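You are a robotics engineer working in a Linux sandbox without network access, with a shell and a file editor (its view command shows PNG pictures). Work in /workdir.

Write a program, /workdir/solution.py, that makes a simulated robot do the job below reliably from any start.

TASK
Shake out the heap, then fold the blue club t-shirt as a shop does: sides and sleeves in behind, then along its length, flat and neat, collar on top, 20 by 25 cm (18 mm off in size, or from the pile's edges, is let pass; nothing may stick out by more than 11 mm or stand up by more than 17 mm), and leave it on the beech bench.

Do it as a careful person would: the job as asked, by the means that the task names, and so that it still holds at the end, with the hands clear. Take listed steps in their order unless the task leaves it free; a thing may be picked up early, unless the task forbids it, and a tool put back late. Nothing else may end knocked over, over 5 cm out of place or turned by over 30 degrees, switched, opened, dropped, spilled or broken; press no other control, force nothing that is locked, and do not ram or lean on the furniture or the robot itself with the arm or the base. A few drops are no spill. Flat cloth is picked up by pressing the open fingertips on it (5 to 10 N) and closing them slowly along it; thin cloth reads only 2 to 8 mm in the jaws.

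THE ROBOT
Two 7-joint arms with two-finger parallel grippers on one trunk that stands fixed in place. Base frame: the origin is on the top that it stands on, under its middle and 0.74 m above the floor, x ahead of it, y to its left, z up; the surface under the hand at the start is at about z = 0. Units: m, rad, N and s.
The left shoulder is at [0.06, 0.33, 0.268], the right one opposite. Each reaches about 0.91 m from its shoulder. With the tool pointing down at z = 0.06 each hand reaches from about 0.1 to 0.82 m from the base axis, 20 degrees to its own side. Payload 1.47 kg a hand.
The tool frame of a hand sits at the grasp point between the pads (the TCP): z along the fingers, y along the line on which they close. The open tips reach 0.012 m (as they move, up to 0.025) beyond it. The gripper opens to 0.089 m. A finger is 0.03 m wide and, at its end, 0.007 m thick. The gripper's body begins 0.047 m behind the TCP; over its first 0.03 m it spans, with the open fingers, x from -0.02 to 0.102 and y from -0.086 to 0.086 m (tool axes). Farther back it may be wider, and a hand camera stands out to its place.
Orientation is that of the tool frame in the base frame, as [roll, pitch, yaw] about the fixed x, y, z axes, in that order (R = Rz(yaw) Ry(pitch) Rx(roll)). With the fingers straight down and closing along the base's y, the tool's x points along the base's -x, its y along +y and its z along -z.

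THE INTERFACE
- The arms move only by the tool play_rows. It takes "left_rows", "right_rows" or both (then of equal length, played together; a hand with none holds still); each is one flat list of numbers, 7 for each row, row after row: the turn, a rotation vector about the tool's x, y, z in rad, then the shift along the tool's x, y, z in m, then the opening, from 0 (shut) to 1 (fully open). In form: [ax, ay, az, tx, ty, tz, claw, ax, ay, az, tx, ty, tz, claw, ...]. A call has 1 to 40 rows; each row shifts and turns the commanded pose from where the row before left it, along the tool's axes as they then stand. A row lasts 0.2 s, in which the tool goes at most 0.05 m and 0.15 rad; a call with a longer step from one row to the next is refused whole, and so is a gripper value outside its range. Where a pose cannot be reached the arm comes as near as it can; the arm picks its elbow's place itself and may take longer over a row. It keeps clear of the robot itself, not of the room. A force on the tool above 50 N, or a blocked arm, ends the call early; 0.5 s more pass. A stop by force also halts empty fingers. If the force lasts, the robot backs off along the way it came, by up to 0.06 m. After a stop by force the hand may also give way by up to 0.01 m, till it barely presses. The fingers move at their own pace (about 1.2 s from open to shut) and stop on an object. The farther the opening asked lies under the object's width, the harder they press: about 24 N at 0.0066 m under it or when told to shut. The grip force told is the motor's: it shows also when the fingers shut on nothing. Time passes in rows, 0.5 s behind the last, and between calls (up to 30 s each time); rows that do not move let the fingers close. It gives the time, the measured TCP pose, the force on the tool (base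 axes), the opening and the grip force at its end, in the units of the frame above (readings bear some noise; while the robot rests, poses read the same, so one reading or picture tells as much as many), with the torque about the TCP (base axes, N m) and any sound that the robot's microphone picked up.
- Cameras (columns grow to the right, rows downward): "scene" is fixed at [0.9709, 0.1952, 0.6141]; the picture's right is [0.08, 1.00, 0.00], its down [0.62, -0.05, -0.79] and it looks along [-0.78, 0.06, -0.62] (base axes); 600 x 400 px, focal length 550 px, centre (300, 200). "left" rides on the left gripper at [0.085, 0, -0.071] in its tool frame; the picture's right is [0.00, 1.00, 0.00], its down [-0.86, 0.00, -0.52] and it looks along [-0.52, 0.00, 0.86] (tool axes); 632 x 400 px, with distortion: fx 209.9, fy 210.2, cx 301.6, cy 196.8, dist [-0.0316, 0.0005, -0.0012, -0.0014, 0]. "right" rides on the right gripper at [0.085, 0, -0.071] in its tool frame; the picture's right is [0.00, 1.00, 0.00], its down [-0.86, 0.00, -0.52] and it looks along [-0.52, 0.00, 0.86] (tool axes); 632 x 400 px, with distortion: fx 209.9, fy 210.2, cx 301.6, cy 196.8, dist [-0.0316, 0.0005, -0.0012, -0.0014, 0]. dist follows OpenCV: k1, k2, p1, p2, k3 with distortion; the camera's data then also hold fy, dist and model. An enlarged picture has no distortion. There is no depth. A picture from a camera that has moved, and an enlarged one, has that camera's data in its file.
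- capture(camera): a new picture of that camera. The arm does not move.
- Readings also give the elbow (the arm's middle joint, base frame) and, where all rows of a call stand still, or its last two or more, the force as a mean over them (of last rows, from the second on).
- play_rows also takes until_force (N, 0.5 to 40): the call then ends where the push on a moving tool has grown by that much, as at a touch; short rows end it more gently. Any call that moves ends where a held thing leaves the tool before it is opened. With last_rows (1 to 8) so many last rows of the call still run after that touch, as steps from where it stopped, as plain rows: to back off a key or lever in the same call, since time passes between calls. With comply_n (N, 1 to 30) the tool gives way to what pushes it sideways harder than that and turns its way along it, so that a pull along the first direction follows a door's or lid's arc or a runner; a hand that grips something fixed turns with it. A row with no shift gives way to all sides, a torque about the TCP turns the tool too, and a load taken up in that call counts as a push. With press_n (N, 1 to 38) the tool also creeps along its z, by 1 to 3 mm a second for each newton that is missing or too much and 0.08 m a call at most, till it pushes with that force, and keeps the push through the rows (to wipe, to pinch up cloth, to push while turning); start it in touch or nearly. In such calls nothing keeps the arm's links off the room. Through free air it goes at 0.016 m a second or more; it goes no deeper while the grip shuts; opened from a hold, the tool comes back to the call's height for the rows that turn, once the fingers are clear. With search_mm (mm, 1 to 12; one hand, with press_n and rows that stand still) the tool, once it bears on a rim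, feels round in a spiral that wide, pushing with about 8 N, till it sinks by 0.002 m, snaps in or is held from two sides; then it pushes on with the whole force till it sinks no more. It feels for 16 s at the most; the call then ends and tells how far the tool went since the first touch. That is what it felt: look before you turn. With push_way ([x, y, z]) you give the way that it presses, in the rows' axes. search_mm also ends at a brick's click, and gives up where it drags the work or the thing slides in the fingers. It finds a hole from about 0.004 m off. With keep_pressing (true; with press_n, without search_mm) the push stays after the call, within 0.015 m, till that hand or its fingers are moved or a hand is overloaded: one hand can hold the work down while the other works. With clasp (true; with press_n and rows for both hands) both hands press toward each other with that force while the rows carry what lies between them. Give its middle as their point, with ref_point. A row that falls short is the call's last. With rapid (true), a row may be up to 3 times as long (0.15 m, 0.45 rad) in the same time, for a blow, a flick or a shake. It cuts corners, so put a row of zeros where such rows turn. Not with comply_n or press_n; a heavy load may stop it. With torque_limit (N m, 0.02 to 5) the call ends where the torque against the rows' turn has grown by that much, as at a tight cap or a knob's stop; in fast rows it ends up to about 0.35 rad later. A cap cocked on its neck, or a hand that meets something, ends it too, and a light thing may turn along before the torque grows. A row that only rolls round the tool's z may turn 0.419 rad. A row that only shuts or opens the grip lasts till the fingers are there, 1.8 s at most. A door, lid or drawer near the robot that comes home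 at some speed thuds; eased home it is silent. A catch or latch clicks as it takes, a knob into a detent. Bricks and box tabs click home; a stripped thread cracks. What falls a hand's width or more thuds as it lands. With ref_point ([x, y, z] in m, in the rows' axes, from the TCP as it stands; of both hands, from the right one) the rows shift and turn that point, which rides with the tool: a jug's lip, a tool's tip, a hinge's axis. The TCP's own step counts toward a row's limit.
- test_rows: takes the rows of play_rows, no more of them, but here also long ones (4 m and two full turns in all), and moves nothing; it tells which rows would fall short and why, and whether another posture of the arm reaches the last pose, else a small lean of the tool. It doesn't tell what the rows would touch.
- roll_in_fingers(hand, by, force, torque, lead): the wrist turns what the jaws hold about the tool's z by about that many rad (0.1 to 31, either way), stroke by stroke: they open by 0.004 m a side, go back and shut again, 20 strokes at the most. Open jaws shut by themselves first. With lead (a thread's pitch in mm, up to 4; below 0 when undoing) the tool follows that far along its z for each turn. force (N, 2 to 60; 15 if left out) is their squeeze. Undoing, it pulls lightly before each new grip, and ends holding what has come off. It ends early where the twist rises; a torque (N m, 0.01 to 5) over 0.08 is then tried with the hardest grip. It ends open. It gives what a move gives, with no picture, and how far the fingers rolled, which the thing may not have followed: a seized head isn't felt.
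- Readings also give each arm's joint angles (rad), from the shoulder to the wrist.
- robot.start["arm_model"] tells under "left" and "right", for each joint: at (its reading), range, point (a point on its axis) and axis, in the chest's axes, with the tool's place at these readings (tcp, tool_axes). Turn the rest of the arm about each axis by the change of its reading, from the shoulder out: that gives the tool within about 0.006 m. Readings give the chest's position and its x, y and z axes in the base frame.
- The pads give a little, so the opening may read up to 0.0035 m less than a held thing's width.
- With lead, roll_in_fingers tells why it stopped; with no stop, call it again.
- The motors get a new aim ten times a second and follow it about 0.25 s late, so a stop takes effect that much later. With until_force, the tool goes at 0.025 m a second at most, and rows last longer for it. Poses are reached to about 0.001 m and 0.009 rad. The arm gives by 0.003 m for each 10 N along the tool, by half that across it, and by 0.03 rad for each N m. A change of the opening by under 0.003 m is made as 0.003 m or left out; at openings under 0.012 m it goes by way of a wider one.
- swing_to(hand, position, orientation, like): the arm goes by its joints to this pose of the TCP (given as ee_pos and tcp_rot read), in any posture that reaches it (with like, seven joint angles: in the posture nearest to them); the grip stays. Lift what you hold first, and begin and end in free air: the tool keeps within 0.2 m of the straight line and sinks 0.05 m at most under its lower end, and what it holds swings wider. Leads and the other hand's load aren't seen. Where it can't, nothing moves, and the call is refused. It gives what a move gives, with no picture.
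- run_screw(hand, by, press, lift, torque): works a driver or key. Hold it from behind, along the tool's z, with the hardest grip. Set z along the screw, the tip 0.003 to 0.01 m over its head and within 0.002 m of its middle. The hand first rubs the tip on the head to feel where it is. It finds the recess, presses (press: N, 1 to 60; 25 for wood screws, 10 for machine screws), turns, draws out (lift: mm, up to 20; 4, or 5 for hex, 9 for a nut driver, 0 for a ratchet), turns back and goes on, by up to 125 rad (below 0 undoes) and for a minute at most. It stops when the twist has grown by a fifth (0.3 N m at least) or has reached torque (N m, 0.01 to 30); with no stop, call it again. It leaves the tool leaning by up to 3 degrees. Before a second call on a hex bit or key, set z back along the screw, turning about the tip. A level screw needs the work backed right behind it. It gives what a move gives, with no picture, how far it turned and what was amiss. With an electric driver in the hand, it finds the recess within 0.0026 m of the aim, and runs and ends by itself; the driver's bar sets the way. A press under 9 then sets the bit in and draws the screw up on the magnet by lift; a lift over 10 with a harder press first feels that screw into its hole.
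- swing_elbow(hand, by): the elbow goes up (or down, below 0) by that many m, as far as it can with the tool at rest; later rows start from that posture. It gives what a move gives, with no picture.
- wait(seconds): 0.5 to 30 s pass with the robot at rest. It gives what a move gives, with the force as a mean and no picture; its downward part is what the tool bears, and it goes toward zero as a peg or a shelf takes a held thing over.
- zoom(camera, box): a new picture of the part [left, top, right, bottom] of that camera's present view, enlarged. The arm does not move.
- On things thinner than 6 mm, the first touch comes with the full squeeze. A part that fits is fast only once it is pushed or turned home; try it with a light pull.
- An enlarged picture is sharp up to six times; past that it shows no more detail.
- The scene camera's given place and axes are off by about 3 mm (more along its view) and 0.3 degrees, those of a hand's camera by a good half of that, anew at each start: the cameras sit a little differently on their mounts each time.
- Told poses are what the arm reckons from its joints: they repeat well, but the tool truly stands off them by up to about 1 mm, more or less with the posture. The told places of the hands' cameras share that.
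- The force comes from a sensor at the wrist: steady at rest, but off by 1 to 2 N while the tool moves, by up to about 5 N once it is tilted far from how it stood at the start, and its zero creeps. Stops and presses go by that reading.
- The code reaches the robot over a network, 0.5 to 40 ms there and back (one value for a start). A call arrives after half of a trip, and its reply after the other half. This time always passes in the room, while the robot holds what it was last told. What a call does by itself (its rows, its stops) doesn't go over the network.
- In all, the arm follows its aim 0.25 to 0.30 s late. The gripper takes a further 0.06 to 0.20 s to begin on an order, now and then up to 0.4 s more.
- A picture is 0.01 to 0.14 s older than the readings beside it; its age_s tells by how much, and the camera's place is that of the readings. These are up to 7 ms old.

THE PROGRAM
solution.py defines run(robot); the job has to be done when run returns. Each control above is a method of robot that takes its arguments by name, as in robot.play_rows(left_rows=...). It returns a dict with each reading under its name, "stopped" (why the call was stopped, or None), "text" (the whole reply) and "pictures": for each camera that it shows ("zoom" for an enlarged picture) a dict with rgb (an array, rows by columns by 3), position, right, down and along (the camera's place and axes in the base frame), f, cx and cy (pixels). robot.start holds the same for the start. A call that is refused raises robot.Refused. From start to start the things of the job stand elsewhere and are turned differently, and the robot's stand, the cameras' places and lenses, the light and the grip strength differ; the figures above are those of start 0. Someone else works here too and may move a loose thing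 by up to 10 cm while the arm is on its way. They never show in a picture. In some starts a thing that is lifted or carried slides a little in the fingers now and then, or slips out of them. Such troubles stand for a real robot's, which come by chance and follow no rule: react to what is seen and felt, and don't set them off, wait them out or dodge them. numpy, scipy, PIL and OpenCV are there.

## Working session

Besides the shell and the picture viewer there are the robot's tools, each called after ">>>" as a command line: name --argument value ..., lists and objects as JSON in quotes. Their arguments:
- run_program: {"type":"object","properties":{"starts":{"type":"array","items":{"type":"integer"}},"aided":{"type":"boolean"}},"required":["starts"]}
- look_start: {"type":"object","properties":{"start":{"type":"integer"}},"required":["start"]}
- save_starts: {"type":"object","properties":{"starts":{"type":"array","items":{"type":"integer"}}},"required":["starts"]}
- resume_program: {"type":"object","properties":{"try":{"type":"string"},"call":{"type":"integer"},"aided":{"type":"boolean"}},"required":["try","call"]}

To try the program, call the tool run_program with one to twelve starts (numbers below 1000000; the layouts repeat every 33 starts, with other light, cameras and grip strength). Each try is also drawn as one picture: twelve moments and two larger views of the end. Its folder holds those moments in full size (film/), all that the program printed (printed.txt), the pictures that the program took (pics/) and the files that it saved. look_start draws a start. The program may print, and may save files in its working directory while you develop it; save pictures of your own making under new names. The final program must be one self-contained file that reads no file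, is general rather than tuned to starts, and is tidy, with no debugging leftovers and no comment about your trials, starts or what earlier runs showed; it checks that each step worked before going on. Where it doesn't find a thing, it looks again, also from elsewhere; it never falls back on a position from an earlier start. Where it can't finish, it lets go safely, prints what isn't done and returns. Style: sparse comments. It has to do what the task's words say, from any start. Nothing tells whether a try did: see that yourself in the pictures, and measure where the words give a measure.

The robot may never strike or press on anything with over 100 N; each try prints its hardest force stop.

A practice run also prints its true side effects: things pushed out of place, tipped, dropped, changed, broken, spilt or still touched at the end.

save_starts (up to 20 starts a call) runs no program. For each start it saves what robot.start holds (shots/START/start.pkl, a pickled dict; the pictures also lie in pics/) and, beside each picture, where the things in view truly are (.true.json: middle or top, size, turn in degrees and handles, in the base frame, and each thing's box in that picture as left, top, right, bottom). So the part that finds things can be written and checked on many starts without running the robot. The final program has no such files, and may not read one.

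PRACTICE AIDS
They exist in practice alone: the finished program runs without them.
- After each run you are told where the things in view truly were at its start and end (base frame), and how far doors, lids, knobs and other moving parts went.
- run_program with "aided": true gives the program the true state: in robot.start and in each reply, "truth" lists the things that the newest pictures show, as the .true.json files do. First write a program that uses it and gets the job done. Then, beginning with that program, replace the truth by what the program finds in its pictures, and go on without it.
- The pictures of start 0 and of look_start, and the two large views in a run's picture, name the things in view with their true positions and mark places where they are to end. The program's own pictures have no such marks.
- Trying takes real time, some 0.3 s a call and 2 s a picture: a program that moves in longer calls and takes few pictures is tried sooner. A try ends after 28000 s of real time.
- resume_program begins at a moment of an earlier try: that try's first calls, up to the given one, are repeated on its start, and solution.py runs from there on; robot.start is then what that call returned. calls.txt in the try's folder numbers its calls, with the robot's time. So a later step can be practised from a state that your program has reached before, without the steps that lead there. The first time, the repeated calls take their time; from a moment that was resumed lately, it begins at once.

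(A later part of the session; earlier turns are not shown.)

```bash
cd /workdir && wc -l src/* && ls runs | tail -30
```

```text
  225 src/a_base.py
  299 src/b_see.py
  102 src/b_tee.py
  281 src/c_hold.py
  188 src/c_plan.py
  275 src/d_ops.py
   32 src/e1.py
   84 src/e2.py
   50 src/e3.py
   30 src/e4.py
  131 src/e5.py
  195 src/e_main.py
   37 src/kin.py
   90 src/lib0.py
   31 src/vis0.py
 2050 total
013_start21
013_start23
013_start25
013_start26
013_start28
013_start32
014_start10
014_start11
014_start14
014_start19
014_start2
014_start21
014_start25
014_start26
014_start28
014_start3
014_start32
014_start6
015_start0
015_start1
015_start10
015_start11
015_start14
015_start2
015_start26
015_start28
015_start3
015_start4
015_start7
015_start9
```

```bash
cd /workdir && cat src/a_base.py src/c_plan.py
```

```text
import pickle, time  # dev
import itertools
from collections import namedtuple
from functools import lru_cache

import cv2
import numpy as np
from scipy import ndimage
from scipy.spatial.transform import Rotation

HANDS = ("left", "right")
SIDE = {"left": 1, "right": -1}
SHOULDER = {h: np.array([0.06, 0.33 * s]) for h, s in SIDE.items()}
SHOULDER_Z = 0.268
TIP = 0.025          # shut fingertips beyond the TCP
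ARM = 0.625          # longest comfortable span from shoulder to wrist
WRIST_TURN = 2.85    # most yaw of a hand from its arm's heading
CLEAR_Z = 0.16       # fingertip height for travel
UP = np.array([0.0, 0.0, 1.0])
LOG, T0 = open("log.txt", "a"), time.time()  # dev
def note(*a): print(f"[{time.time() - T0:.0f}]", *[np.round(x, 3).tolist() if isinstance(x, (np.ndarray, float)) else x for x in a], file=LOG, flush=True)  # dev


class Trouble(Exception):
    """A step went wrong in a way that a fresh look may mend."""


class Stuck(Exception):
    """The job cannot go on."""


def norm(v):
    return np.linalg.norm(v, axis=-1)


def col(v):
    return np.asarray(v, float)[..., None]


def unit(v):
    return v / col(norm(v) + 1e-12)


def heading(v):
    return np.arctan2(v[..., 1], v[..., 0])


def way(angle):
    return np.stack([np.cos(angle), np.sin(angle)], -1)


def perp(v):
    return np.stack([-v[..., 1], v[..., 0]], -1)


def dot(a, b):
    return (a * b).sum(-1)


def wrap(angle):
    return (angle + np.pi) % (2 * np.pi) - np.pi


def over(value, limit):
    return np.maximum(value - limit, 0)


def pose(xy, z, yaw, lean=(0, 0), claw=0.0):
    """Fingertips at xy, z; the camera on the side that yaw points to; the fingers swung toward lean."""
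    parts = np.asarray(xy, float), col(z), col(yaw), np.asarray(lean, float), col(claw)
    shape = np.broadcast_shapes(*(p.shape[:-1] for p in parts))
    return np.concatenate([np.broadcast_to(p, shape + p.shape[-1:]) for p in parts], -1)


def lifted(p, z=None, claw=None):
    return np.array([*p[:2], p[2] if z is None else z, *p[3:6], p[6] if claw is None else claw])


def tool(p):
    turn = Rotation.from_rotvec([p[5], -p[4], 0]) * Rotation.from_rotvec(UP * p[3])
    axes = turn.as_matrix() * [1, -1, -1]
    return p[:3] - TIP * axes[:, 2], axes


@lru_cache(None)
def easy_tilts(z):
    """For each centimetre of reach, the least outward tilt at which an arm is neither stretched nor cramped."""
    tilts = np.array(sorted(np.arange(-0.5, 1.21, 0.02), key=abs))
    reach = col(np.arange(100) / 100) - 0.272 * np.sin(tilts) - 0.076 * np.cos(tilts)
    height = z + 0.272 * np.cos(tilts) - 0.076 * np.sin(tilts) - SHOULDER_Z
    return tilts[np.argmin(over(np.hypot(reach, height), ARM - 0.015) + over(0.26, reach), 1)]


def airborne(hand, xy, z, yaw=0.0):
    out = xy - SHOULDER[hand]
    tilt = np.interp(100 * norm(out), np.arange(100), easy_tilts(round(float(z), 2)))
    return pose(xy, z, yaw, unit(out) * col(tilt))


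def other(hand):
    return HANDS[hand == "left"]


class Arms:
    def __init__(self, robot):
        self.robot = robot
        self.state = robot.start
        self.claw = {h: min(self.gap(h) / 0.089, 1.0) for h in HANDS}

    def gap(self, hand):
        return self.state[hand + "_finger_gap"]

    def force(self, hand):
        return np.array(self.state[hand + "_force"])

    def joints(self, hand):
        return np.array(self.state[hand + "_joint angles"])

    def frame(self, hand):
        return (np.array(self.state[hand + "_ee_pos"]),
                Rotation.from_euler("xyz", self.state[hand + "_tcp_rot"]).as_matrix())

    def pose(self, hand):
        tcp, axes = self.frame(hand)
        tip, along = tcp + TIP * axes[:, 2], axes[:, 2]
        lean = unit(along[:2]) * np.arccos(np.clip(-along[2], -1, 1))
        yaw = heading(Rotation.from_rotvec([-lean[1], lean[0], 0]).apply(axes[:, 0]))
        rough = heading(tip[:2] - SHOULDER[hand]) + SIDE[hand] * self.joints(hand)[6]
        return pose(tip[:2], tip[2], rough + wrap(yaw - rough), lean, self.claw[hand])

    def rows(self, hand, path):
        tcp, axes = self.frame(hand)
        rows = []
        for p in path:
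            to, turned = tool(p)
            rows += [*Rotation.from_matrix(axes.T @ turned).as_rotvec(), *(axes.T @ (to - tcp)), p[6]]
            tcp, axes = to, turned
        return [float(v) for v in rows]

    def play(self, paths, **options):
        """Plays one pose a row; tells why the call stopped early, if it did."""
        count = len(next(iter(paths.values())))
        for first in range(0, count, 40):
            part = {h: path[first:first + 40] for h, path in paths.items()}
            self.state = self.robot.play_rows(**{h + "_rows": self.rows(h, p) for h, p in part.items()}, **options)
            self.claw.update({h: p[-1][6] for h, p in part.items()})
            note("   play", self.state["clock"], count, options, *[x for h in paths for x in (h[0], self.pose(h)[:3], self.gap(h), self.force(h), self.joints(h).round(1), round(self.state[h + '_elbow'][0], 2))], self.state["stopped"] or "")  # dev
            if "out of reach" in self.state["text"]:
                note("   !!", [l for l in self.state["text"].split("\n") if "out of reach" in l])  # dev
                if any(norm(self.pose(h)[:3] - p[-1][:3]) > 0.012 or abs(self.pose(h)[3] - p[-1][3]) > 0.2
                       for h, p in part.items()):
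                    raise Trouble("a hand fell short")
            if self.state["stopped"]:
                if "until_force" not in options or "limit" in self.state["stopped"] or "blocked" in self.state["stopped"]:
                    raise Trouble(self.state["stopped"])
                return self.state["stopped"]

    def paths(self, ways, step, turn):
        """Cuts equally many waypoints for each hand into rows."""
        points = {h: [self.pose(h), *w] for h, w in ways.items()}
        paths = {h: [] for h in ways}
        for i in range(len(next(iter(ways.values())))):
            legs = {h: p[i + 1] - p[i] for h, p in points.items()}
            count = max(max(norm(d[:3]) / step, (abs(d[3]) + norm(d[4:6])) / turn) for d in legs.values())
            count = max(1, int(np.ceil(count)))
            for h, leg in legs.items():
                paths[h] += [lifted(points[h][i] + leg * k / count, claw=points[h][i + 1][6])
                             for k in range(1, count + 1)]
        return paths

    def move(self, ways, step=0.045, **options):
        if step > 0.045:
            return self.play(self.paths(ways, step, 0.3), rapid=True, **options)
        return self.play(self.paths(ways, step, 0.13), **options)

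    def can(self, ways):
        paths = self.paths(ways, 0.15, 0.7)
        try:
            reply = self.robot.test_rows(**{h + "_rows": self.rows(h, p) for h, p in paths.items()})
        except self.robot.Refused as refusal:
            note("   test refused", str(refusal))  # dev
            return False
        if "fall short" in reply["text"]: note("   test:", reply["text"])  # dev
        return "would fall short" not in reply["text"]

    def swing(self, hand, p):
        """Goes by the joints, ending with the elbow over the arm's own line; False if the robot refuses."""
        now, joints = self.pose(hand), self.joints(hand)
        if norm(now[:3] - p[:3]) < 0.004 and norm(now[3:6] - p[3:6]) < 0.03 and abs(joints[2]) < 0.5:
            return True
        tcp, axes = tool(p)
        out = heading(p[:2] - SHOULDER[hand])
        like = np.array([-SIDE[hand] * out, -0.3, 0, 1.9, 0, 1.3, SIDE[hand] * (p[3] - out)])
        try:
            self.state = self.robot.swing_to(hand=hand, position=tcp.tolist(), like=like.tolist(),
                                             orientation=Rotation.from_matrix(axes).as_euler("xyz").tolist())
        except self.robot.Refused as refusal:
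            note("   swing refused", hand, p, str(refusal))  # dev
            return False
        note("   swing", self.state["clock"], hand[0], self.pose(hand), self.joints(hand).round(1), self.state["stopped"] or "")  # dev
        if self.state["stopped"]:
            raise Trouble(self.state["stopped"])
        return True

    def travel(self, goals):
        """Takes the hands through free air to their goals, whichever can go first."""
        waiting = [h for h, p in goals.items() if not self.swing(h, p)]
        if waiting and (len(waiting) == len(goals) or not self.swing(waiting[0], goals[waiting[0]])):
            return False
        claws = {h: [lifted(self.pose(h), claw=p[6])] for h, p in goals.items() if abs(p[6] - self.claw[h]) > 0.05}
        if claws:
            self.play(claws)
        return True

    def open_hands(self):
        self.state = self.robot.play_rows(**{h + "_rows": [0, 0, 0, 0, 0, 0, 0.5] for h in HANDS})
        self.claw = dict.fromkeys(HANDS, 0.5)

    def picture(self, camera):
        reply = self.robot.capture(camera=camera)
        if "truth" in reply: self.truth = reply["truth"]  # dev
        return reply["pictures"][camera]

    def zoom(self, camera, box):
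        return self.robot.zoom(camera=camera, box=[int(v) for v in box])["pictures"]["zoom"]


def arm_points(hand, p):
    """Points along an arm whose hand is at p, and how far that pose is beyond its ease, in metres."""
    shoulder, tip, tilt = np.r_[SHOULDER[hand], SHOULDER_Z], p[..., :3], col(norm(p[..., 4:6]))
    back = np.concatenate([-unit(p[..., 4:6]) * np.sin(tilt), np.cos(tilt)], -1)
    top = tip + 0.272 * back
    out = unit((top - shoulder) * [1, 1, 0])
    wrist = top - 0.076 * unit(out - col(dot(out, back)) * back)
    span = norm(wrist - shoulder)
    rise = np.arcsin(unit(wrist - shoulder)[..., 2]) + np.arccos(np.clip((span ** 2 - 0.0344) / (0.596 * span), -1, 1))
    elbow = shoulder + 0.298 * (col(np.cos(rise)) * out + col(np.sin(rise)) * UP)
    points = np.stack([elbow + (wrist - elbow) * t for t in (0, 0.35, 0.7, 1)] + [tip + back * t for t in (0.29, 0.19, 0.1)], -2)
    flat = points[..., :2]
    return points, (1.5 * over(span, ARM) + 0.4 * over(0.275, span) + over(0.2, span) + over(-0.08, elbow[..., 0])
                    + over(0.12, norm(flat).min(-1)) + over(0.2, norm(flat - SHOULDER[other(hand)]).min(-1)))


def strain(bench, poses):
    """How far the hands at these poses lack reach or room, in metres."""
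    total, arms = 0, []
    for hand, p in poses.items():
        points, own = arm_points(hand, p)
        xy = p[..., :2]
        low = 2 * over(0.08, bench.air(xy - 0.09 * p[..., 4:6])) + 2 * over(0.035, bench.room(xy))
        total = total + own + over(0.12, bench.wall(xy)) + (p[..., 2] < 0.06) * low
        arms.append(points)
    if len(arms) == 2:
        total = total + over(0.135, norm(arms[0][..., None, :] - arms[1][..., None, :, :]).min((-1, -2)))
    return total


def upright(bench, spots):
    """Poses at (xy, z, ridge) for each hand, leaning only along the ridge so that both fingers are level; their strain."""
    tilts = np.array([0, 0.2, -0.2, 0.4, -0.4])
    poses, cost = {}, 0
    for axis, (hand, (xy, z, ridge)) in enumerate(spots.items()):
        tilt = tilts.reshape([-1 if k == axis else 1 for k in range(1 + np.ndim(xy))])
        poses[hand] = pose(xy, z, heading(ridge), col(tilt) * ridge)
        cost = cost + 0.012 * np.abs(tilt)
    cost = cost + strain(bench, poses)
    rest = cost.shape[2:]
    best = (*np.unravel_index(cost.reshape(-1, *rest).argmin(0), cost.shape[:2]), *np.indices(rest))
    return {h: np.broadcast_to(p, (*cost.shape, 7))[best] for h, p in poses.items()}, cost[best]


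def pinch_strain(bench, left, right, ridge):
    return upright(bench, {"left": (left, 0, ridge), "right": (right, 0, ridge)})[1]


HAND_OUTLINE = np.array([(0.105, 0.025), (0.105, -0.025), (0.06, 0), (0.035, 0.075), (0.035, -0.075), (0, 0.075),
                         (0, -0.075), (-0.03, 0.07), (-0.03, -0.07), (-0.04, 0.03), (-0.04, -0.03)])
HAND_SPINE = np.array([(0, -0.05), (0, -0.025), (0, 0), (0, 0.025), (0, 0.05), (0.025, 0), (0.05, 0), (0.075, 0)])


def on_hand(p, points):
    return p[:2] - 0.09 * p[4:6] + points @ np.array([way(p[3]), perp(way(p[3]))])


def knock(bench, p):
    outline = on_hand(p, HAND_OUTLINE)
    return over(0.03, bench.wall(outline)).max() + (p[2] < 0.06) * over(0.012, bench.air(outline)).max()


def hands_apart(p, q):
    return norm(on_hand(p, HAND_SPINE)[:, None] - on_hand(q, HAND_SPINE)).min() - 0.07


def turn_wrists(bench, ways):
    """The ways again, with each hand at a half turn that keeps its wrist in range and its camera clear; best first."""
    options = {}
    for hand, points in ways.items():
        options[hand] = []
        for half in range(-4, 5):
            turned = np.array(points) + [0, 0, 0, half * np.pi, 0, 0, 0]
            out = heading(turned[:, :2] - SHOULDER[hand])
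            twist = np.abs(turned[:, 3] - out)
            turned[:, 3] = np.clip(turned[:, 3], out - WRIST_TURN, out + WRIST_TURN)
            worst = max(knock(bench, p) for p in turned)
            if twist[0] <= WRIST_TURN and worst < 0.012:
                cost = 3 * worst + 0.04 * over(twist.max(), WRIST_TURN) + 0.004 * over(twist.max(), 1.6)
                options[hand].append((cost, list(turned)))
    found = []
    for choice in itertools.product(*options.values()):
        costs, points = zip(*choice)
        gap = min(map(hands_apart, *points)) if len(points) == 2 else 1
        if gap > 0.012:
            found.append((sum(costs) + 0.3 * over(0.09, gap), dict(zip(ways, points))))
    return [ways for _, ways in sorted(found, key=lambda f: f[0])]


WORK_SPOT = np.array([0.45, 0.0])
Place = namedtuple("Place", "cost middle trail across")


def placed(place, across, behind):
    return place.middle + across * place.across + behind * place.trail


class Places:
    """Every place and turn at which cloth might be laid, to be costed all at once."""

    def __init__(self, bench, sides):
        self.bench = bench
        xy = Grid((0.1, -0.6), (0.75, 0.65), 0.015).points().reshape(-1, 2)
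        xy = xy[bench.room(xy) > 0.02]
        trails = way(np.radians(np.arange(0, 360, 6)))
        i, j, k = np.indices((len(xy), len(trails), len(sides))).reshape(3, -1)
        self.middle, self.trail = xy[i], trails[j]
        self.across = perp(self.trail) * col(sides)[k]
        self.cost = 0.02 * norm(placed(self, 0, 0.14) - WORK_SPOT)

    def need_reach(self, hand, across, behind):
        xy = placed(self, across, behind)
        reach = norm(xy - SHOULDER[hand])
        self.cost += over(reach, 0.73) + over(0.27, reach) + over(0.035, self.bench.room(xy))

    def need_room(self, points):
        for across, behind, weight in points:
            room = self.bench.room(placed(self, across, behind))
            self.cost += weight * (over(0.012, room) + 0.03 * over(0.05, room))

    def need_path(self, offsets, path):
        for behind, z in path:
            self.cost += strain(self.bench, {h: airborne(h, placed(self, a, behind), z) for h, a in offsets.items()})

    def keep(self, count):
        chosen = np.argsort(self.cost)[:count]
        self.middle, self.trail, self.across, self.cost = (
            v[chosen] for v in (self.middle, self.trail, self.across, self.cost))

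    def ranked(self, count):
        """The cheapest places, each well apart from those before it."""
        cost, found = self.cost.copy(), []
        for _ in range(count):
            i = np.argmin(cost)
            found.append(Place(self.cost[i], self.middle[i], self.trail[i], self.across[i]))
            cost[(norm(self.middle - self.middle[i]) < 0.025) & (dot(self.trail, self.trail[i]) > 0.98)] = np.inf
        return [place for place in found if place.cost < found[0].cost + 0.08]


def trailing(drop, drag=0.08):
    """The hands' way, as (behind their last place, height), that lays hanging cloth out behind them."""
    return [(drop + drag + 0.02, drop + 0.03), (drop + 0.4 * drag - 0.12, drop - 0.12), (0.04, 0.035), (0, 0.014)]


CONE = 0.55
CONE_PATH = trailing(CONE, 0.06)


def plan_cone(bench, hand, takers):
    """Where one hand should trail the hanging shirt out, so that one of the takers reaches its head, the other hand its tail."""
    places = Places(bench, [1])
    places.need_reach(hand, 0, 0)
    places.keep(50000)
    places.need_room([(a, b, 1) for a, b in ((0, 0.13), (0.06, 0.25), (-0.06, 0.25), (0.08, 0.42), (-0.08, 0.42), (0, CONE))])
    places.keep(15000)
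    places.need_path({hand: 0}, CONE_PATH)
    places.keep(3000)
    ends = [placed(places, 0, 0), placed(places, 0, CONE - 0.03)]
    places.cost += np.min([pinch_strain(bench, *ends[::SIDE[h]], places.trail) for h in takers], 0)
    return places.ranked(3)


def plan_lay(bench, hold):
    """Places for laying down what two hands hold, cheapest first."""
    places = Places(bench, hold.sides)
    offsets = {h: SIDE[h] * hold.span / 2 for h in HANDS}
    for hand, across in offsets.items():
        places.need_reach(hand, across, 0)
    places.keep(25000)
    places.need_room(hold.cloth)
    places.keep(8000)
    places.need_path(offsets, hold.path)
    places.keep(2500)
    hold.look_ahead(places)
    return places.ranked(5)


def plan_tub(bench, goals):
    """Ways for one hand to slide the tub by its wall to each goal, as (strain, hand, first pose, last pose)."""
    middle, turn = bench.tub
    for hand, k, aside in itertools.product(HANDS, range(4), (-0.05, 0, 0.05)):
        out = way(turn + k * np.pi / 2)
        wall = TUB[k % 2] / 2 * out + aside * perp(out)
        first, last = (pose(xy + wall, TUB_Z - 0.024, heading(perp(out))) for xy in (middle, goals))
        cost = sum(strain(bench, {hand: first + (last - first) * t}) for t in (0, 0.5, 1))
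        yield cost + 0.1 * abs(aside), hand, first, last
```

```bash
cd /workdir && cat src/c_hold.py src/b_tee.py
```

```text
OPEN = 0.5           # opening from which a pinch closes
CREST = 0.018        # height of the pinched ridge over the fingertips
WIDTH, LENGTH = 0.2, 0.25
HEM_EDGE, TOP_EDGE = np.array([WIDTH / 2, 0]), np.array([WIDTH / 2, 0.467])
INSET = np.array([0, 0.016])
V = {"nip": 0.03, "lip": 0.006, "wipe": 0.035, "high": 0.0, "loose": 0.2, "wipe1": 0.03}  # dev
Plan = namedtuple("Plan", "cost grips ways")


class Grip:
    """A pinch at xy that raises a ridge along the given direction; the hand drifts by shift as it closes."""

    def __init__(self, xy, ridge, shift=(0, 0), own=None, claw=OPEN):
        self.xy, self.ridge, self.shift, self.own, self.claw = xy, ridge, np.array(shift, float), own, claw


def corner_grip(corner, own=None):
    return Grip(corner.xy - 0.019 * corner.out, corner.out, -0.007 * corner.out, own)


def pinch_poses(bench, grips):
    poses, cost = upright(bench, {h: (g.xy, 0.008, g.ridge) for h, g in grips.items()})
    return {h: lifted(p, claw=grips[h].claw) for h, p in poses.items()}, cost


class Flip:
    """Two pinches on an edge, carried over a fold while the rest stays on the bench."""
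    hem = None

    def __init__(self, edges, toward):
        self.toward, self.nip, self.wipe = toward, V["nip"], V["wipe"]
        self.tucked = V["lip"] + self.nip
        self.grips = [Grip(e + (self.tucked - self.nip / 2) * toward, perp(toward), self.nip / 2 * toward, claw=self.nip / 0.089)
                      for e in edges]
        self.paths = []

    def dealt(self, bench, steps):
        """For both ways of dealing out the hands: the strain at these steps, the grips, and each hand's poses."""
        for order in (HANDS, HANDS[::-1]):
            found = [upright(bench, {h: (g.xy + col(path[i][0]) * self.toward, path[i][1], g.ridge)
                                     for h, g, path in zip(order, self.grips, self.paths)}) for i in steps]
            yield Plan(sum(f[1] for f in found), dict(zip(order, self.grips)), {h: [f[0][h] for f in found] for h in HANDS})

    def strain(self, bench):
        return np.min([plan.cost for plan in self.dealt(bench, self.telling)], 0)

    def plans(self, bench):
        steps = range(len(self.paths[0]))
        found = sorted(self.dealt(bench, steps), key=lambda plan: plan.cost)
        for plan, hand in itertools.product(found, HANDS):
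            plan.ways[hand][0] = lifted(plan.ways[hand][0], claw=plan.grips[hand].claw)
        return [plan for plan in found if plan.cost < 0.08 * len(steps)]


class SecondSide(Flip):
    """The side that still lies open goes over the fold line, by its hem corner and its sleeve."""
    kind, telling = "second", (0, -1)

    def __init__(self, edges, fold, toward):
        super().__init__(edges, toward)
        for edge, low in zip(edges, (0.012 + V["high"], 0.018 + V["high"])):
            radius = dot(fold - edge, toward) - self.tucked
            arc = ((0.4, 0.45), (1, 0.85), (1.6, 0.5), (2, 0))
            self.paths.append([(0, 0.008)] + [(self.nip / 2 + x * radius, z * radius + low * x / 2) for x, z in arc])


class HalfFold(Flip):
    """The shoulders rise, drawing the hem along behind them, and go down on the hem."""
    kind, telling = "half", (0, 2, -1)
    rise, slide = 0.23, 0.14

    def __init__(self, edges, hem, collar, toward):
        super().__init__(edges, toward)
        base = (edges[0] + edges[1]) / 2 + self.tucked * toward
        self.hem = hem - self.slide * toward
        end = dot(self.hem - base, toward) - dot(base - collar, toward)
        upper, low = dot(hem - collar, toward) / 2 - dot(base - collar, toward), 0.024 + V["high"]
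        path = [(0, 0.1), (0, self.rise), (end - upper, upper), (end - 0.45 * upper, 0.55 * upper + low / 2),
                (end - 0.03, low + 0.03), (end, low)]
        self.paths = [[(0, 0.008)] + [(self.nip / 2 + x, z) for x, z in path]] * 2


class Cone:
    """One pinch to hang the shirt from."""
    kind = "cone"

    def __init__(self, hand, grip):
        self.hand, self.grips = hand, {hand: grip}
        self.sort = self.kind, hand

    def plans(self, bench):
        return plan_cone(bench, self.hand, HANDS)


class Hold:
    """Two pinches and how the cloth is to be laid down, in (toward the left hand, behind the hands)."""
    taut, shakes, wipe, sides = True, 2, 0.0, (1, -1)

    def __init__(self, left, right):
        self.grips = {"left": left, "right": right}
        self.line = left.xy - right.xy
        self.span = norm(self.line)

    def plans(self, bench):
        return plan_lay(bench, self)


class BlindHold(Hold):
    """By two corners of unknown kind."""
    kind = sort = "blind"

    def __init__(self, left, right):
        super().__init__(left, right)
        self.span = min(self.span + 0.02, 0.54)
        self.drop = np.interp(self.span, (0.32, 0.5), (0.43, 0.32))
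        self.path = trailing(self.drop, 0.07)
        self.cloth = [(x * np.interp(b, (0, 1), (self.span / 2 + 0.02, 0.15)), b * self.drop, 1 - 0.5 * b)
                      for x in (-1, -0.5, 0, 0.5, 1) for b in (0, 0.33, 0.67, 1)]

    def look_ahead(self, places):
        for s in (1, -1):
            ends = [placed(places, s * self.span / 2, 0), placed(places, -s * 0.1, 0.25)]
            places.cost += 0.6 * pinch_strain(places.bench, *ends[::s], unit(ends[0] - ends[1]))


class SideHold(Hold):
    """By the hem and the shoulder of one side, to lay the shirt front up with the other side trailing flat.

    With swap it is laid so that the hands can change ends for the next hold."""
    kind, front, drag = "side", True, 0.08

    def __init__(self, left, right, tee, swap=False):
        super().__init__(left, right)
        self.span, self.middle = norm(left.own - right.own), (left.own + right.own) / 2
        across = unit(left.own - right.own)
        self.axes = np.array([across, perp(across) * np.sign(across[1])])
        self.collar_hand = HANDS[bool(across[1] < 0) != swap]
        self.path = trailing(self.local(TEE)[:, 1].max(), self.drag)
        body = [(u, v, 0.7) for u in (-0.177, -0.09, 0, 0.12) for v in (0, 0.12, 0.24, 0.35, 0.47)]
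        sleeve = [(-u, v, 0.4) for u, v in (CUFF, SLEEVE, (0.22, 0.4))]
        self.cloth = [(*self.local((u, v)), weight) for u, v, weight in body + sleeve]
        same_face = np.sign(dot(perp(-tee.right), self.line))
        self.sides = [int(same_face if tee.front == self.front else -same_face)]
        self.site = self.collar_hand, -self.sides[0] if swap else self.sides[0]
        self.sort = self.site, swap

    def local(self, uv):
        return (np.array(uv) - self.middle) @ self.axes.T - [0, CREST]

    def laid(self, place):
        """The shirt as it will lie, with the trailing side as its right."""
        hem, up, right = (placed(place, *self.local(uv)) for uv in ((0, 0), (0, 1), (-1, 0)))
        return Tee(hem, up - hem, right - hem, self.front)

    def look_ahead(self, places):
        tee = self.laid(places)
        ends = [tee.at(TOP_EDGE - INSET), tee.at(HEM_EDGE + INSET)]
        places.cost += 3 * pinch_strain(places.bench, *ends[::SIDE[self.collar_hand]], tee.up)


class FirstSide(SideHold):
    """By the ends of a fold line, to lay the shirt front down with that side lying folded on its back."""
    kind, taut, shakes, wipe, front, drag = "first", False, 1, 0.03, False, 0.06

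    def __init__(self, left, right, tee):
        super().__init__(left, right, tee)
        self.span = norm(self.line) + 0.003
        self.path[-1] = (0, 0.01)
        self.wipe = V["wipe1"]  # dev

    def look_ahead(self, places):
        bench, tee = places.bench, self.laid(places)
        for failed in bench.shunned:
            places.cost += 0.05 * np.exp(-((norm(tee.hem - failed.hem) + 0.3 * norm(tee.up - failed.up)) / 0.06) ** 2)
        edges = [tee.at(HEM + [0, 0.02]), tee.at(SLEEVE)]
        places.cost += 1.5 * SecondSide(edges, tee.at(HEM_EDGE), -tee.right).strain(bench)
        places.keep(1000)
        tee = self.laid(places)
        half = HalfFold([tee.at((u, 0.473)) for u in (-0.08, 0.08)], tee.hem, tee.at((0, COLLAR[1])), -tee.up)
        places.cost += 1.5 * half.strain(bench)
        if bench.tub_home:
            pile = [half.hem + tee.turned((u, v)) for u in (-0.1, 0, 0.1) for v in (0, 0.12, 0.24)]
            places.cost += 2 * over(-0.01, beyond_tub(np.array(pile) - bench.tub_home[0], bench.tub_home[1])).max(0)


def fold_sites(bench):
    """What the whole fold would cost, for each hand at the collar and each way of laying the first side."""
    costs = {}
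    for hand, s in itertools.product(HANDS, (1, -1)):
        tee = Tee(np.zeros(2), np.array([0, 1.0]), np.array([s, 0.0]), True)
        ends = [Grip(tee.at(own), tee.up, own=own) for own in (TOP_EDGE - INSET, HEM_EDGE + INSET)]
        hold = FirstSide(*ends[::SIDE[hand]], tee)
        costs[hold.site] = plan_lay(bench, hold)[0].cost
    note("SITES", {k: round(float(v), 3) for k, v in costs.items()})  # dev
    return costs


def edge_anchor(shape, tee, own):
    """How surely the seen outline runs along the flat shirt's hem or shoulder at own, and a pinch there."""
    part = np.argsort(norm(TEE_RING - own))[:7]
    weight, seen = tee.match(shape, part, 0.016)
    up = np.array([0, 1 if own[1] > 0.2 else -1])
    out = tee.turned(up)
    point = tee.at(own) + out * np.median(dot(seen - tee.at(TEE_RING[part]), out))
    return np.mean(weight), Grip(point - INSET[1] * out, out, own=own - INSET * up)


def corner_anchor(shape, tee, own):
    """How well a seen corner matches that one of the flat shirt, and a pinch there."""
    out = unit(own - [0, 0.2])

    def match(corner):
        return np.exp(-(norm(corner.xy - tee.at(own)) / 0.085) ** 2 - (1 - dot(corner.out, tee.turned(out))) ** 2 / 0.3)

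    corner = max(shape.corners, key=match)
    return match(corner), corner_grip(corner, own - 0.019 * out)


def side_anchors(shape, tee):
    """The likeliest pinches at the hem and at the shoulder of the shirt's right side, as (sureness, grip)."""
    def best(anchors, shares):
        return sorted(((share * sure, grip) for (sure, grip), share in zip(anchors, shares)), key=lambda a: -a[0])[:2]

    hem = [edge_anchor(shape, tee, np.array([u, 0])) for u in (0.075, 0.1, 0.125, 0.15)] + [corner_anchor(shape, tee, HEM)]
    top = [edge_anchor(shape, tee, np.array([u, np.interp(u, (0.066, SEAM[0], SLEEVE[0]), (0.478, SEAM[1], SLEEVE[1]))]))
           for u in (0.075, 0.1, 0.135, 0.18)] + [corner_anchor(shape, tee, SLEEVE)]
    return best(hem, (0.8, 1, 0.97, 0.9, 0.85)), best(top, (0.85, 1, 0.95, 0.75, 0.45))


def flat_side(shape, tee):
    """The outline fitted to the hem, side and shoulder on its right, and how well the worst of them fits."""
    u, v = TEE_RING.T
    stretches = ((v < 0.002) & (u > -0.03), (np.abs(u - HEM[0]) < 0.002) & (v < 0.27), (v > 0.43) & (u > -0.03) & (u < 0.18))
    snug = tee.snug(shape, np.any(stretches, 0), (0.02, 0.015, 0.01, 0.008, 0.008))
    fits = [snug.match(shape, part, 0.008)[0].mean() for part in stretches]
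    note("  flat side", np.array(fits))  # dev
    return snug, min(fits)


def first_sides(shape, tee):
    """The holds at the fold line of the right side, if that side lies flat and square."""
    tee, fit = flat_side(shape, tee)
    sure, grips = zip(*(edge_anchor(shape, tee, own) for own in (HEM_EDGE, TOP_EDGE)))
    note("  fold line", fit, np.array(sure))  # dev
    return [FirstSide(*grips[::s], tee) for s in (1, -1) if fit > 0.5 and min(sure) > 0.75]


def second_side(shape, tee):
    """The fold of the open side, if the first side lies straight and the open one flat."""
    tee, fit = flat_side(shape, tee)
    own, out = tee.own(shape.outline), shape.out @ np.array([tee.right, tee.up]).T
    folded = own[(own[:, 0] < -0.05) & (own[:, 1] > 0.03) & (own[:, 1] < 0.43)]
    if fit < 0.4 or len(folded) < 100:
        return None
    slope, offset = np.polyfit(folded[:, 1], folded[:, 0], 1)
    wavy = np.abs(folded[:, 0] - offset - slope * folded[:, 1]).max()
    ends = offset + slope * np.array([0, TOP_EDGE[1]])
    spill = -TEE_GRID.at(TEE_DEPTH, own).min()
    sleeve = np.argmax(own[:, 0] - 0.5 * np.abs(own[:, 1] - SLEEVE[1]))
    note("FIRST", fit, wavy, ends, spill, own[sleeve])  # dev
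    if wavy > 0.02 or np.abs(ends + WIDTH / 2).max() > 0.028 or own[sleeve, 0] < 0.2:
        return None
    side = own[(out[:, 0] > 0.7) & (own[:, 0] > 0.13) & (np.abs(own[:, 1] - 0.03) < 0.02), 0]
    edges = [tee.at((np.median(side) if len(side) else HEM[0], 0.02)), shape.outline[sleeve] - 0.004 * tee.right]
    toward = -unit(tee.turned((1, -slope)))
    return SecondSide(edges, tee.at((offset, 0)) - (WIDTH + 0.004) * toward, toward)


def half_fold(shape, up):
    """The fold along the length, if the side folds have left a neat strip."""
    box = Box(shape, up)
    own = box.outline
    note("STRIP", box.size, box.proud, box.filled, [np.round([own[m, 0].min(), own[m, 0].max()], 3).tolist() for m in (np.abs(own[:, 1] - v) < 0.02 for v in (-0.2, -0.1, 0, 0.1, 0.19)) if m.any()])  # dev
    if abs(box.size[0] - WIDTH) > 0.03 or box.size[1] < 0.44 or max(box.proud[0], box.proud[2]) > 0.025:
        return None
    top = own[own[:, 1] > box.size[1] / 2 - 0.06]
    sides = own[np.abs(own[:, 1] - box.size[1] / 2 + 0.055) < 0.015, 0]
    edges = [box.at(u, top[np.argsort(np.abs(top[:, 0] - u))[:5], 1].max()) for u in (sides.min() + 0.02, sides.max() - 0.02)]
    return HalfFold(edges, box.at(0, -box.size[1] / 2), box.at(0, top[:, 1].max()), -box.up)


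def resample(points, step):
    run = np.r_[0, np.cumsum(norm(np.diff(points, axis=0)))]
    return np.stack([np.interp(np.arange(0, run[-1], step), run, points[:, k]) for k in (0, 1)], 1)


def outward(ring, reach):
    return -perp(unit(np.roll(ring, -reach, 0) - np.roll(ring, reach, 0)))


def mirrored(half):
    return np.r_[half, half[::-1] * [-1, 1]]


# The shirt laid flat, as (across, up from the middle of the hem).
HEM, ARMPIT, CUFF, SLEEVE, SEAM, COLLAR, NECK = map(np.array, (
    (0.177, 0), (0.177, 0.291), (0.211, 0.279), (0.267, 0.371), (0.149, 0.451), (0.053, 0.494), (0, 0.477)))
TEE = mirrored(np.array([(0, 0), HEM, ARMPIT, CUFF, SLEEVE, SEAM, (0.066, 0.478), COLLAR, (0.027, 0.481), NECK]))
TEE_AREA = 0.181
TEE_RING = resample(TEE, 0.006)
TEE_OUT = outward(TEE_RING, 1)
TEE_GRID = Grid((-0.6, -0.4), (0.6, 0.9), 0.004)
TEE_DEPTH = TEE_GRID.depth(cv2.fillPoly(np.zeros(TEE_GRID.shape, np.uint8), [np.rint(TEE_GRID.index(TEE)[:, ::-1]).astype(int)], 1) > 0)


def on_print(uv):
    """How near points of the front lie to its lettering and to its rings."""
    text = norm(np.maximum(np.abs(uv - [0, 0.269]) - [0.07, 0.013], 0))
    rings = np.abs(norm(np.abs(uv - [0, 0.349]) - 0.028) - 0.02)
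    cross = norm(np.maximum(np.abs(uv - [0, 0.349]) - 0.03, 0))
    return np.minimum(text, cross + 0.004), rings


class Tee:
    """The flat shirt's outline put at some place and turn on what is seen."""

    def __init__(self, hem, up, right, front=False):
        self.hem, self.up, self.right, self.front = hem, up, right, front

    def other_side(self):
        return Tee(self.hem, self.up, -self.right, self.front)

    def at(self, uv):
        return self.hem + self.turned(uv)

    def turned(self, uv):
        uv = np.asarray(uv)
        return uv[..., :1] * self.right + uv[..., 1:] * self.up

    def own(self, xy):
        return (xy - self.hem) @ np.array([self.right, self.up]).T

    def match(self, shape, part, slack):
        """For points of the outline: how well the seen outline runs along them, and where."""
        points, out = self.at(TEE_RING[part]), self.turned(TEE_OUT[part])
        ring, ring_out = shape.outline[::2], shape.out[::2]
        misfit = (norm(points[:, None] - ring) / slack) ** 2 + (1 - out @ ring_out.T) / 0.1
        i = misfit.argmin(1)
        return np.exp(-0.5 * misfit[np.arange(len(i)), i]), ring[i]

    def snug(self, shape, part=slice(None), slacks=(0.02, 0.015, 0.01, 0.01)):
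        tee = self
        for slack in slacks:
            weight, seen = tee.match(shape, part, slack)
            points, out = tee.at(TEE_RING[part]), tee.turned(TEE_OUT[part])
            pivot = points.mean(0)
            rows = np.c_[out, dot(perp(points - pivot), out) / 0.1]
            step = np.linalg.solve(rows.T * weight @ rows + 0.5 * np.eye(3), rows.T * weight @ dot(seen - points, out))
            turn = step[2] / 0.1
            spin = np.array([way(turn), perp(way(turn))])
            tee = Tee(pivot + step[:2] + (tee.hem - pivot) @ spin, tee.up @ spin, tee.right @ spin, tee.front)
        return tee

    def rate(self, shape):
        self.fits = self.match(shape, slice(None), 0.01)[0]
        self.spill = (TEE_GRID.at(TEE_DEPTH, self.own(shape.cells)) < -0.015).mean() * shape.area
        white, orange = on_print(self.own(shape.white))[0], on_print(self.own(shape.orange))[1]
        self.printed = (np.exp(-(white / 0.01) ** 2).sum() + np.exp(-(orange / 0.008) ** 2).sum()) * 0.004 ** 2
        self.front = self.printed > 0.0003
        self.score = (0.006 * (self.fits * np.where(TEE_RING[:, 1] > 0.27, 1.3, 1)).sum() - 12 * self.spill
                      + 150 * self.printed)
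        return self.score


def recognise(shape):
    """The place of the flat outline that explains the picture best."""
    grid = Grid(shape.middle - 0.6, shape.middle + 0.6, 0.008)
    ring, out = shape.outline[::3], shape.out[::3]
    found = []
    for turn in np.radians(np.arange(0, 360, 5)):
        tee = Tee(np.zeros(2), way(turn), -perp(way(turn)))
        i, j = np.nonzero(out @ tee.turned(TEE_OUT).T > 0.96)
        cells = np.clip(np.rint(grid.index(ring[i] - tee.at(TEE_RING[j]))).astype(int), 0, min(grid.shape) - 1)
        votes = np.zeros(grid.shape, np.float32)
        np.add.at(votes, tuple(cells.T), 1)
        votes = cv2.GaussianBlur(votes, (0, 0), 1.2)
        peaks = np.argwhere((votes == ndimage.maximum_filter(votes, 5)) & (votes > 0.4 * votes.max()))
        for peak in sorted(peaks, key=lambda p: -votes[tuple(p)])[:6]:
            found.append(Tee(grid.xy(peak), tee.up, tee.right))
    found = [tee.snug(shape) for tee in sorted(found, key=lambda t: -t.rate(shape))[:30]]
    return max(found, key=lambda t: t.rate(shape))
```

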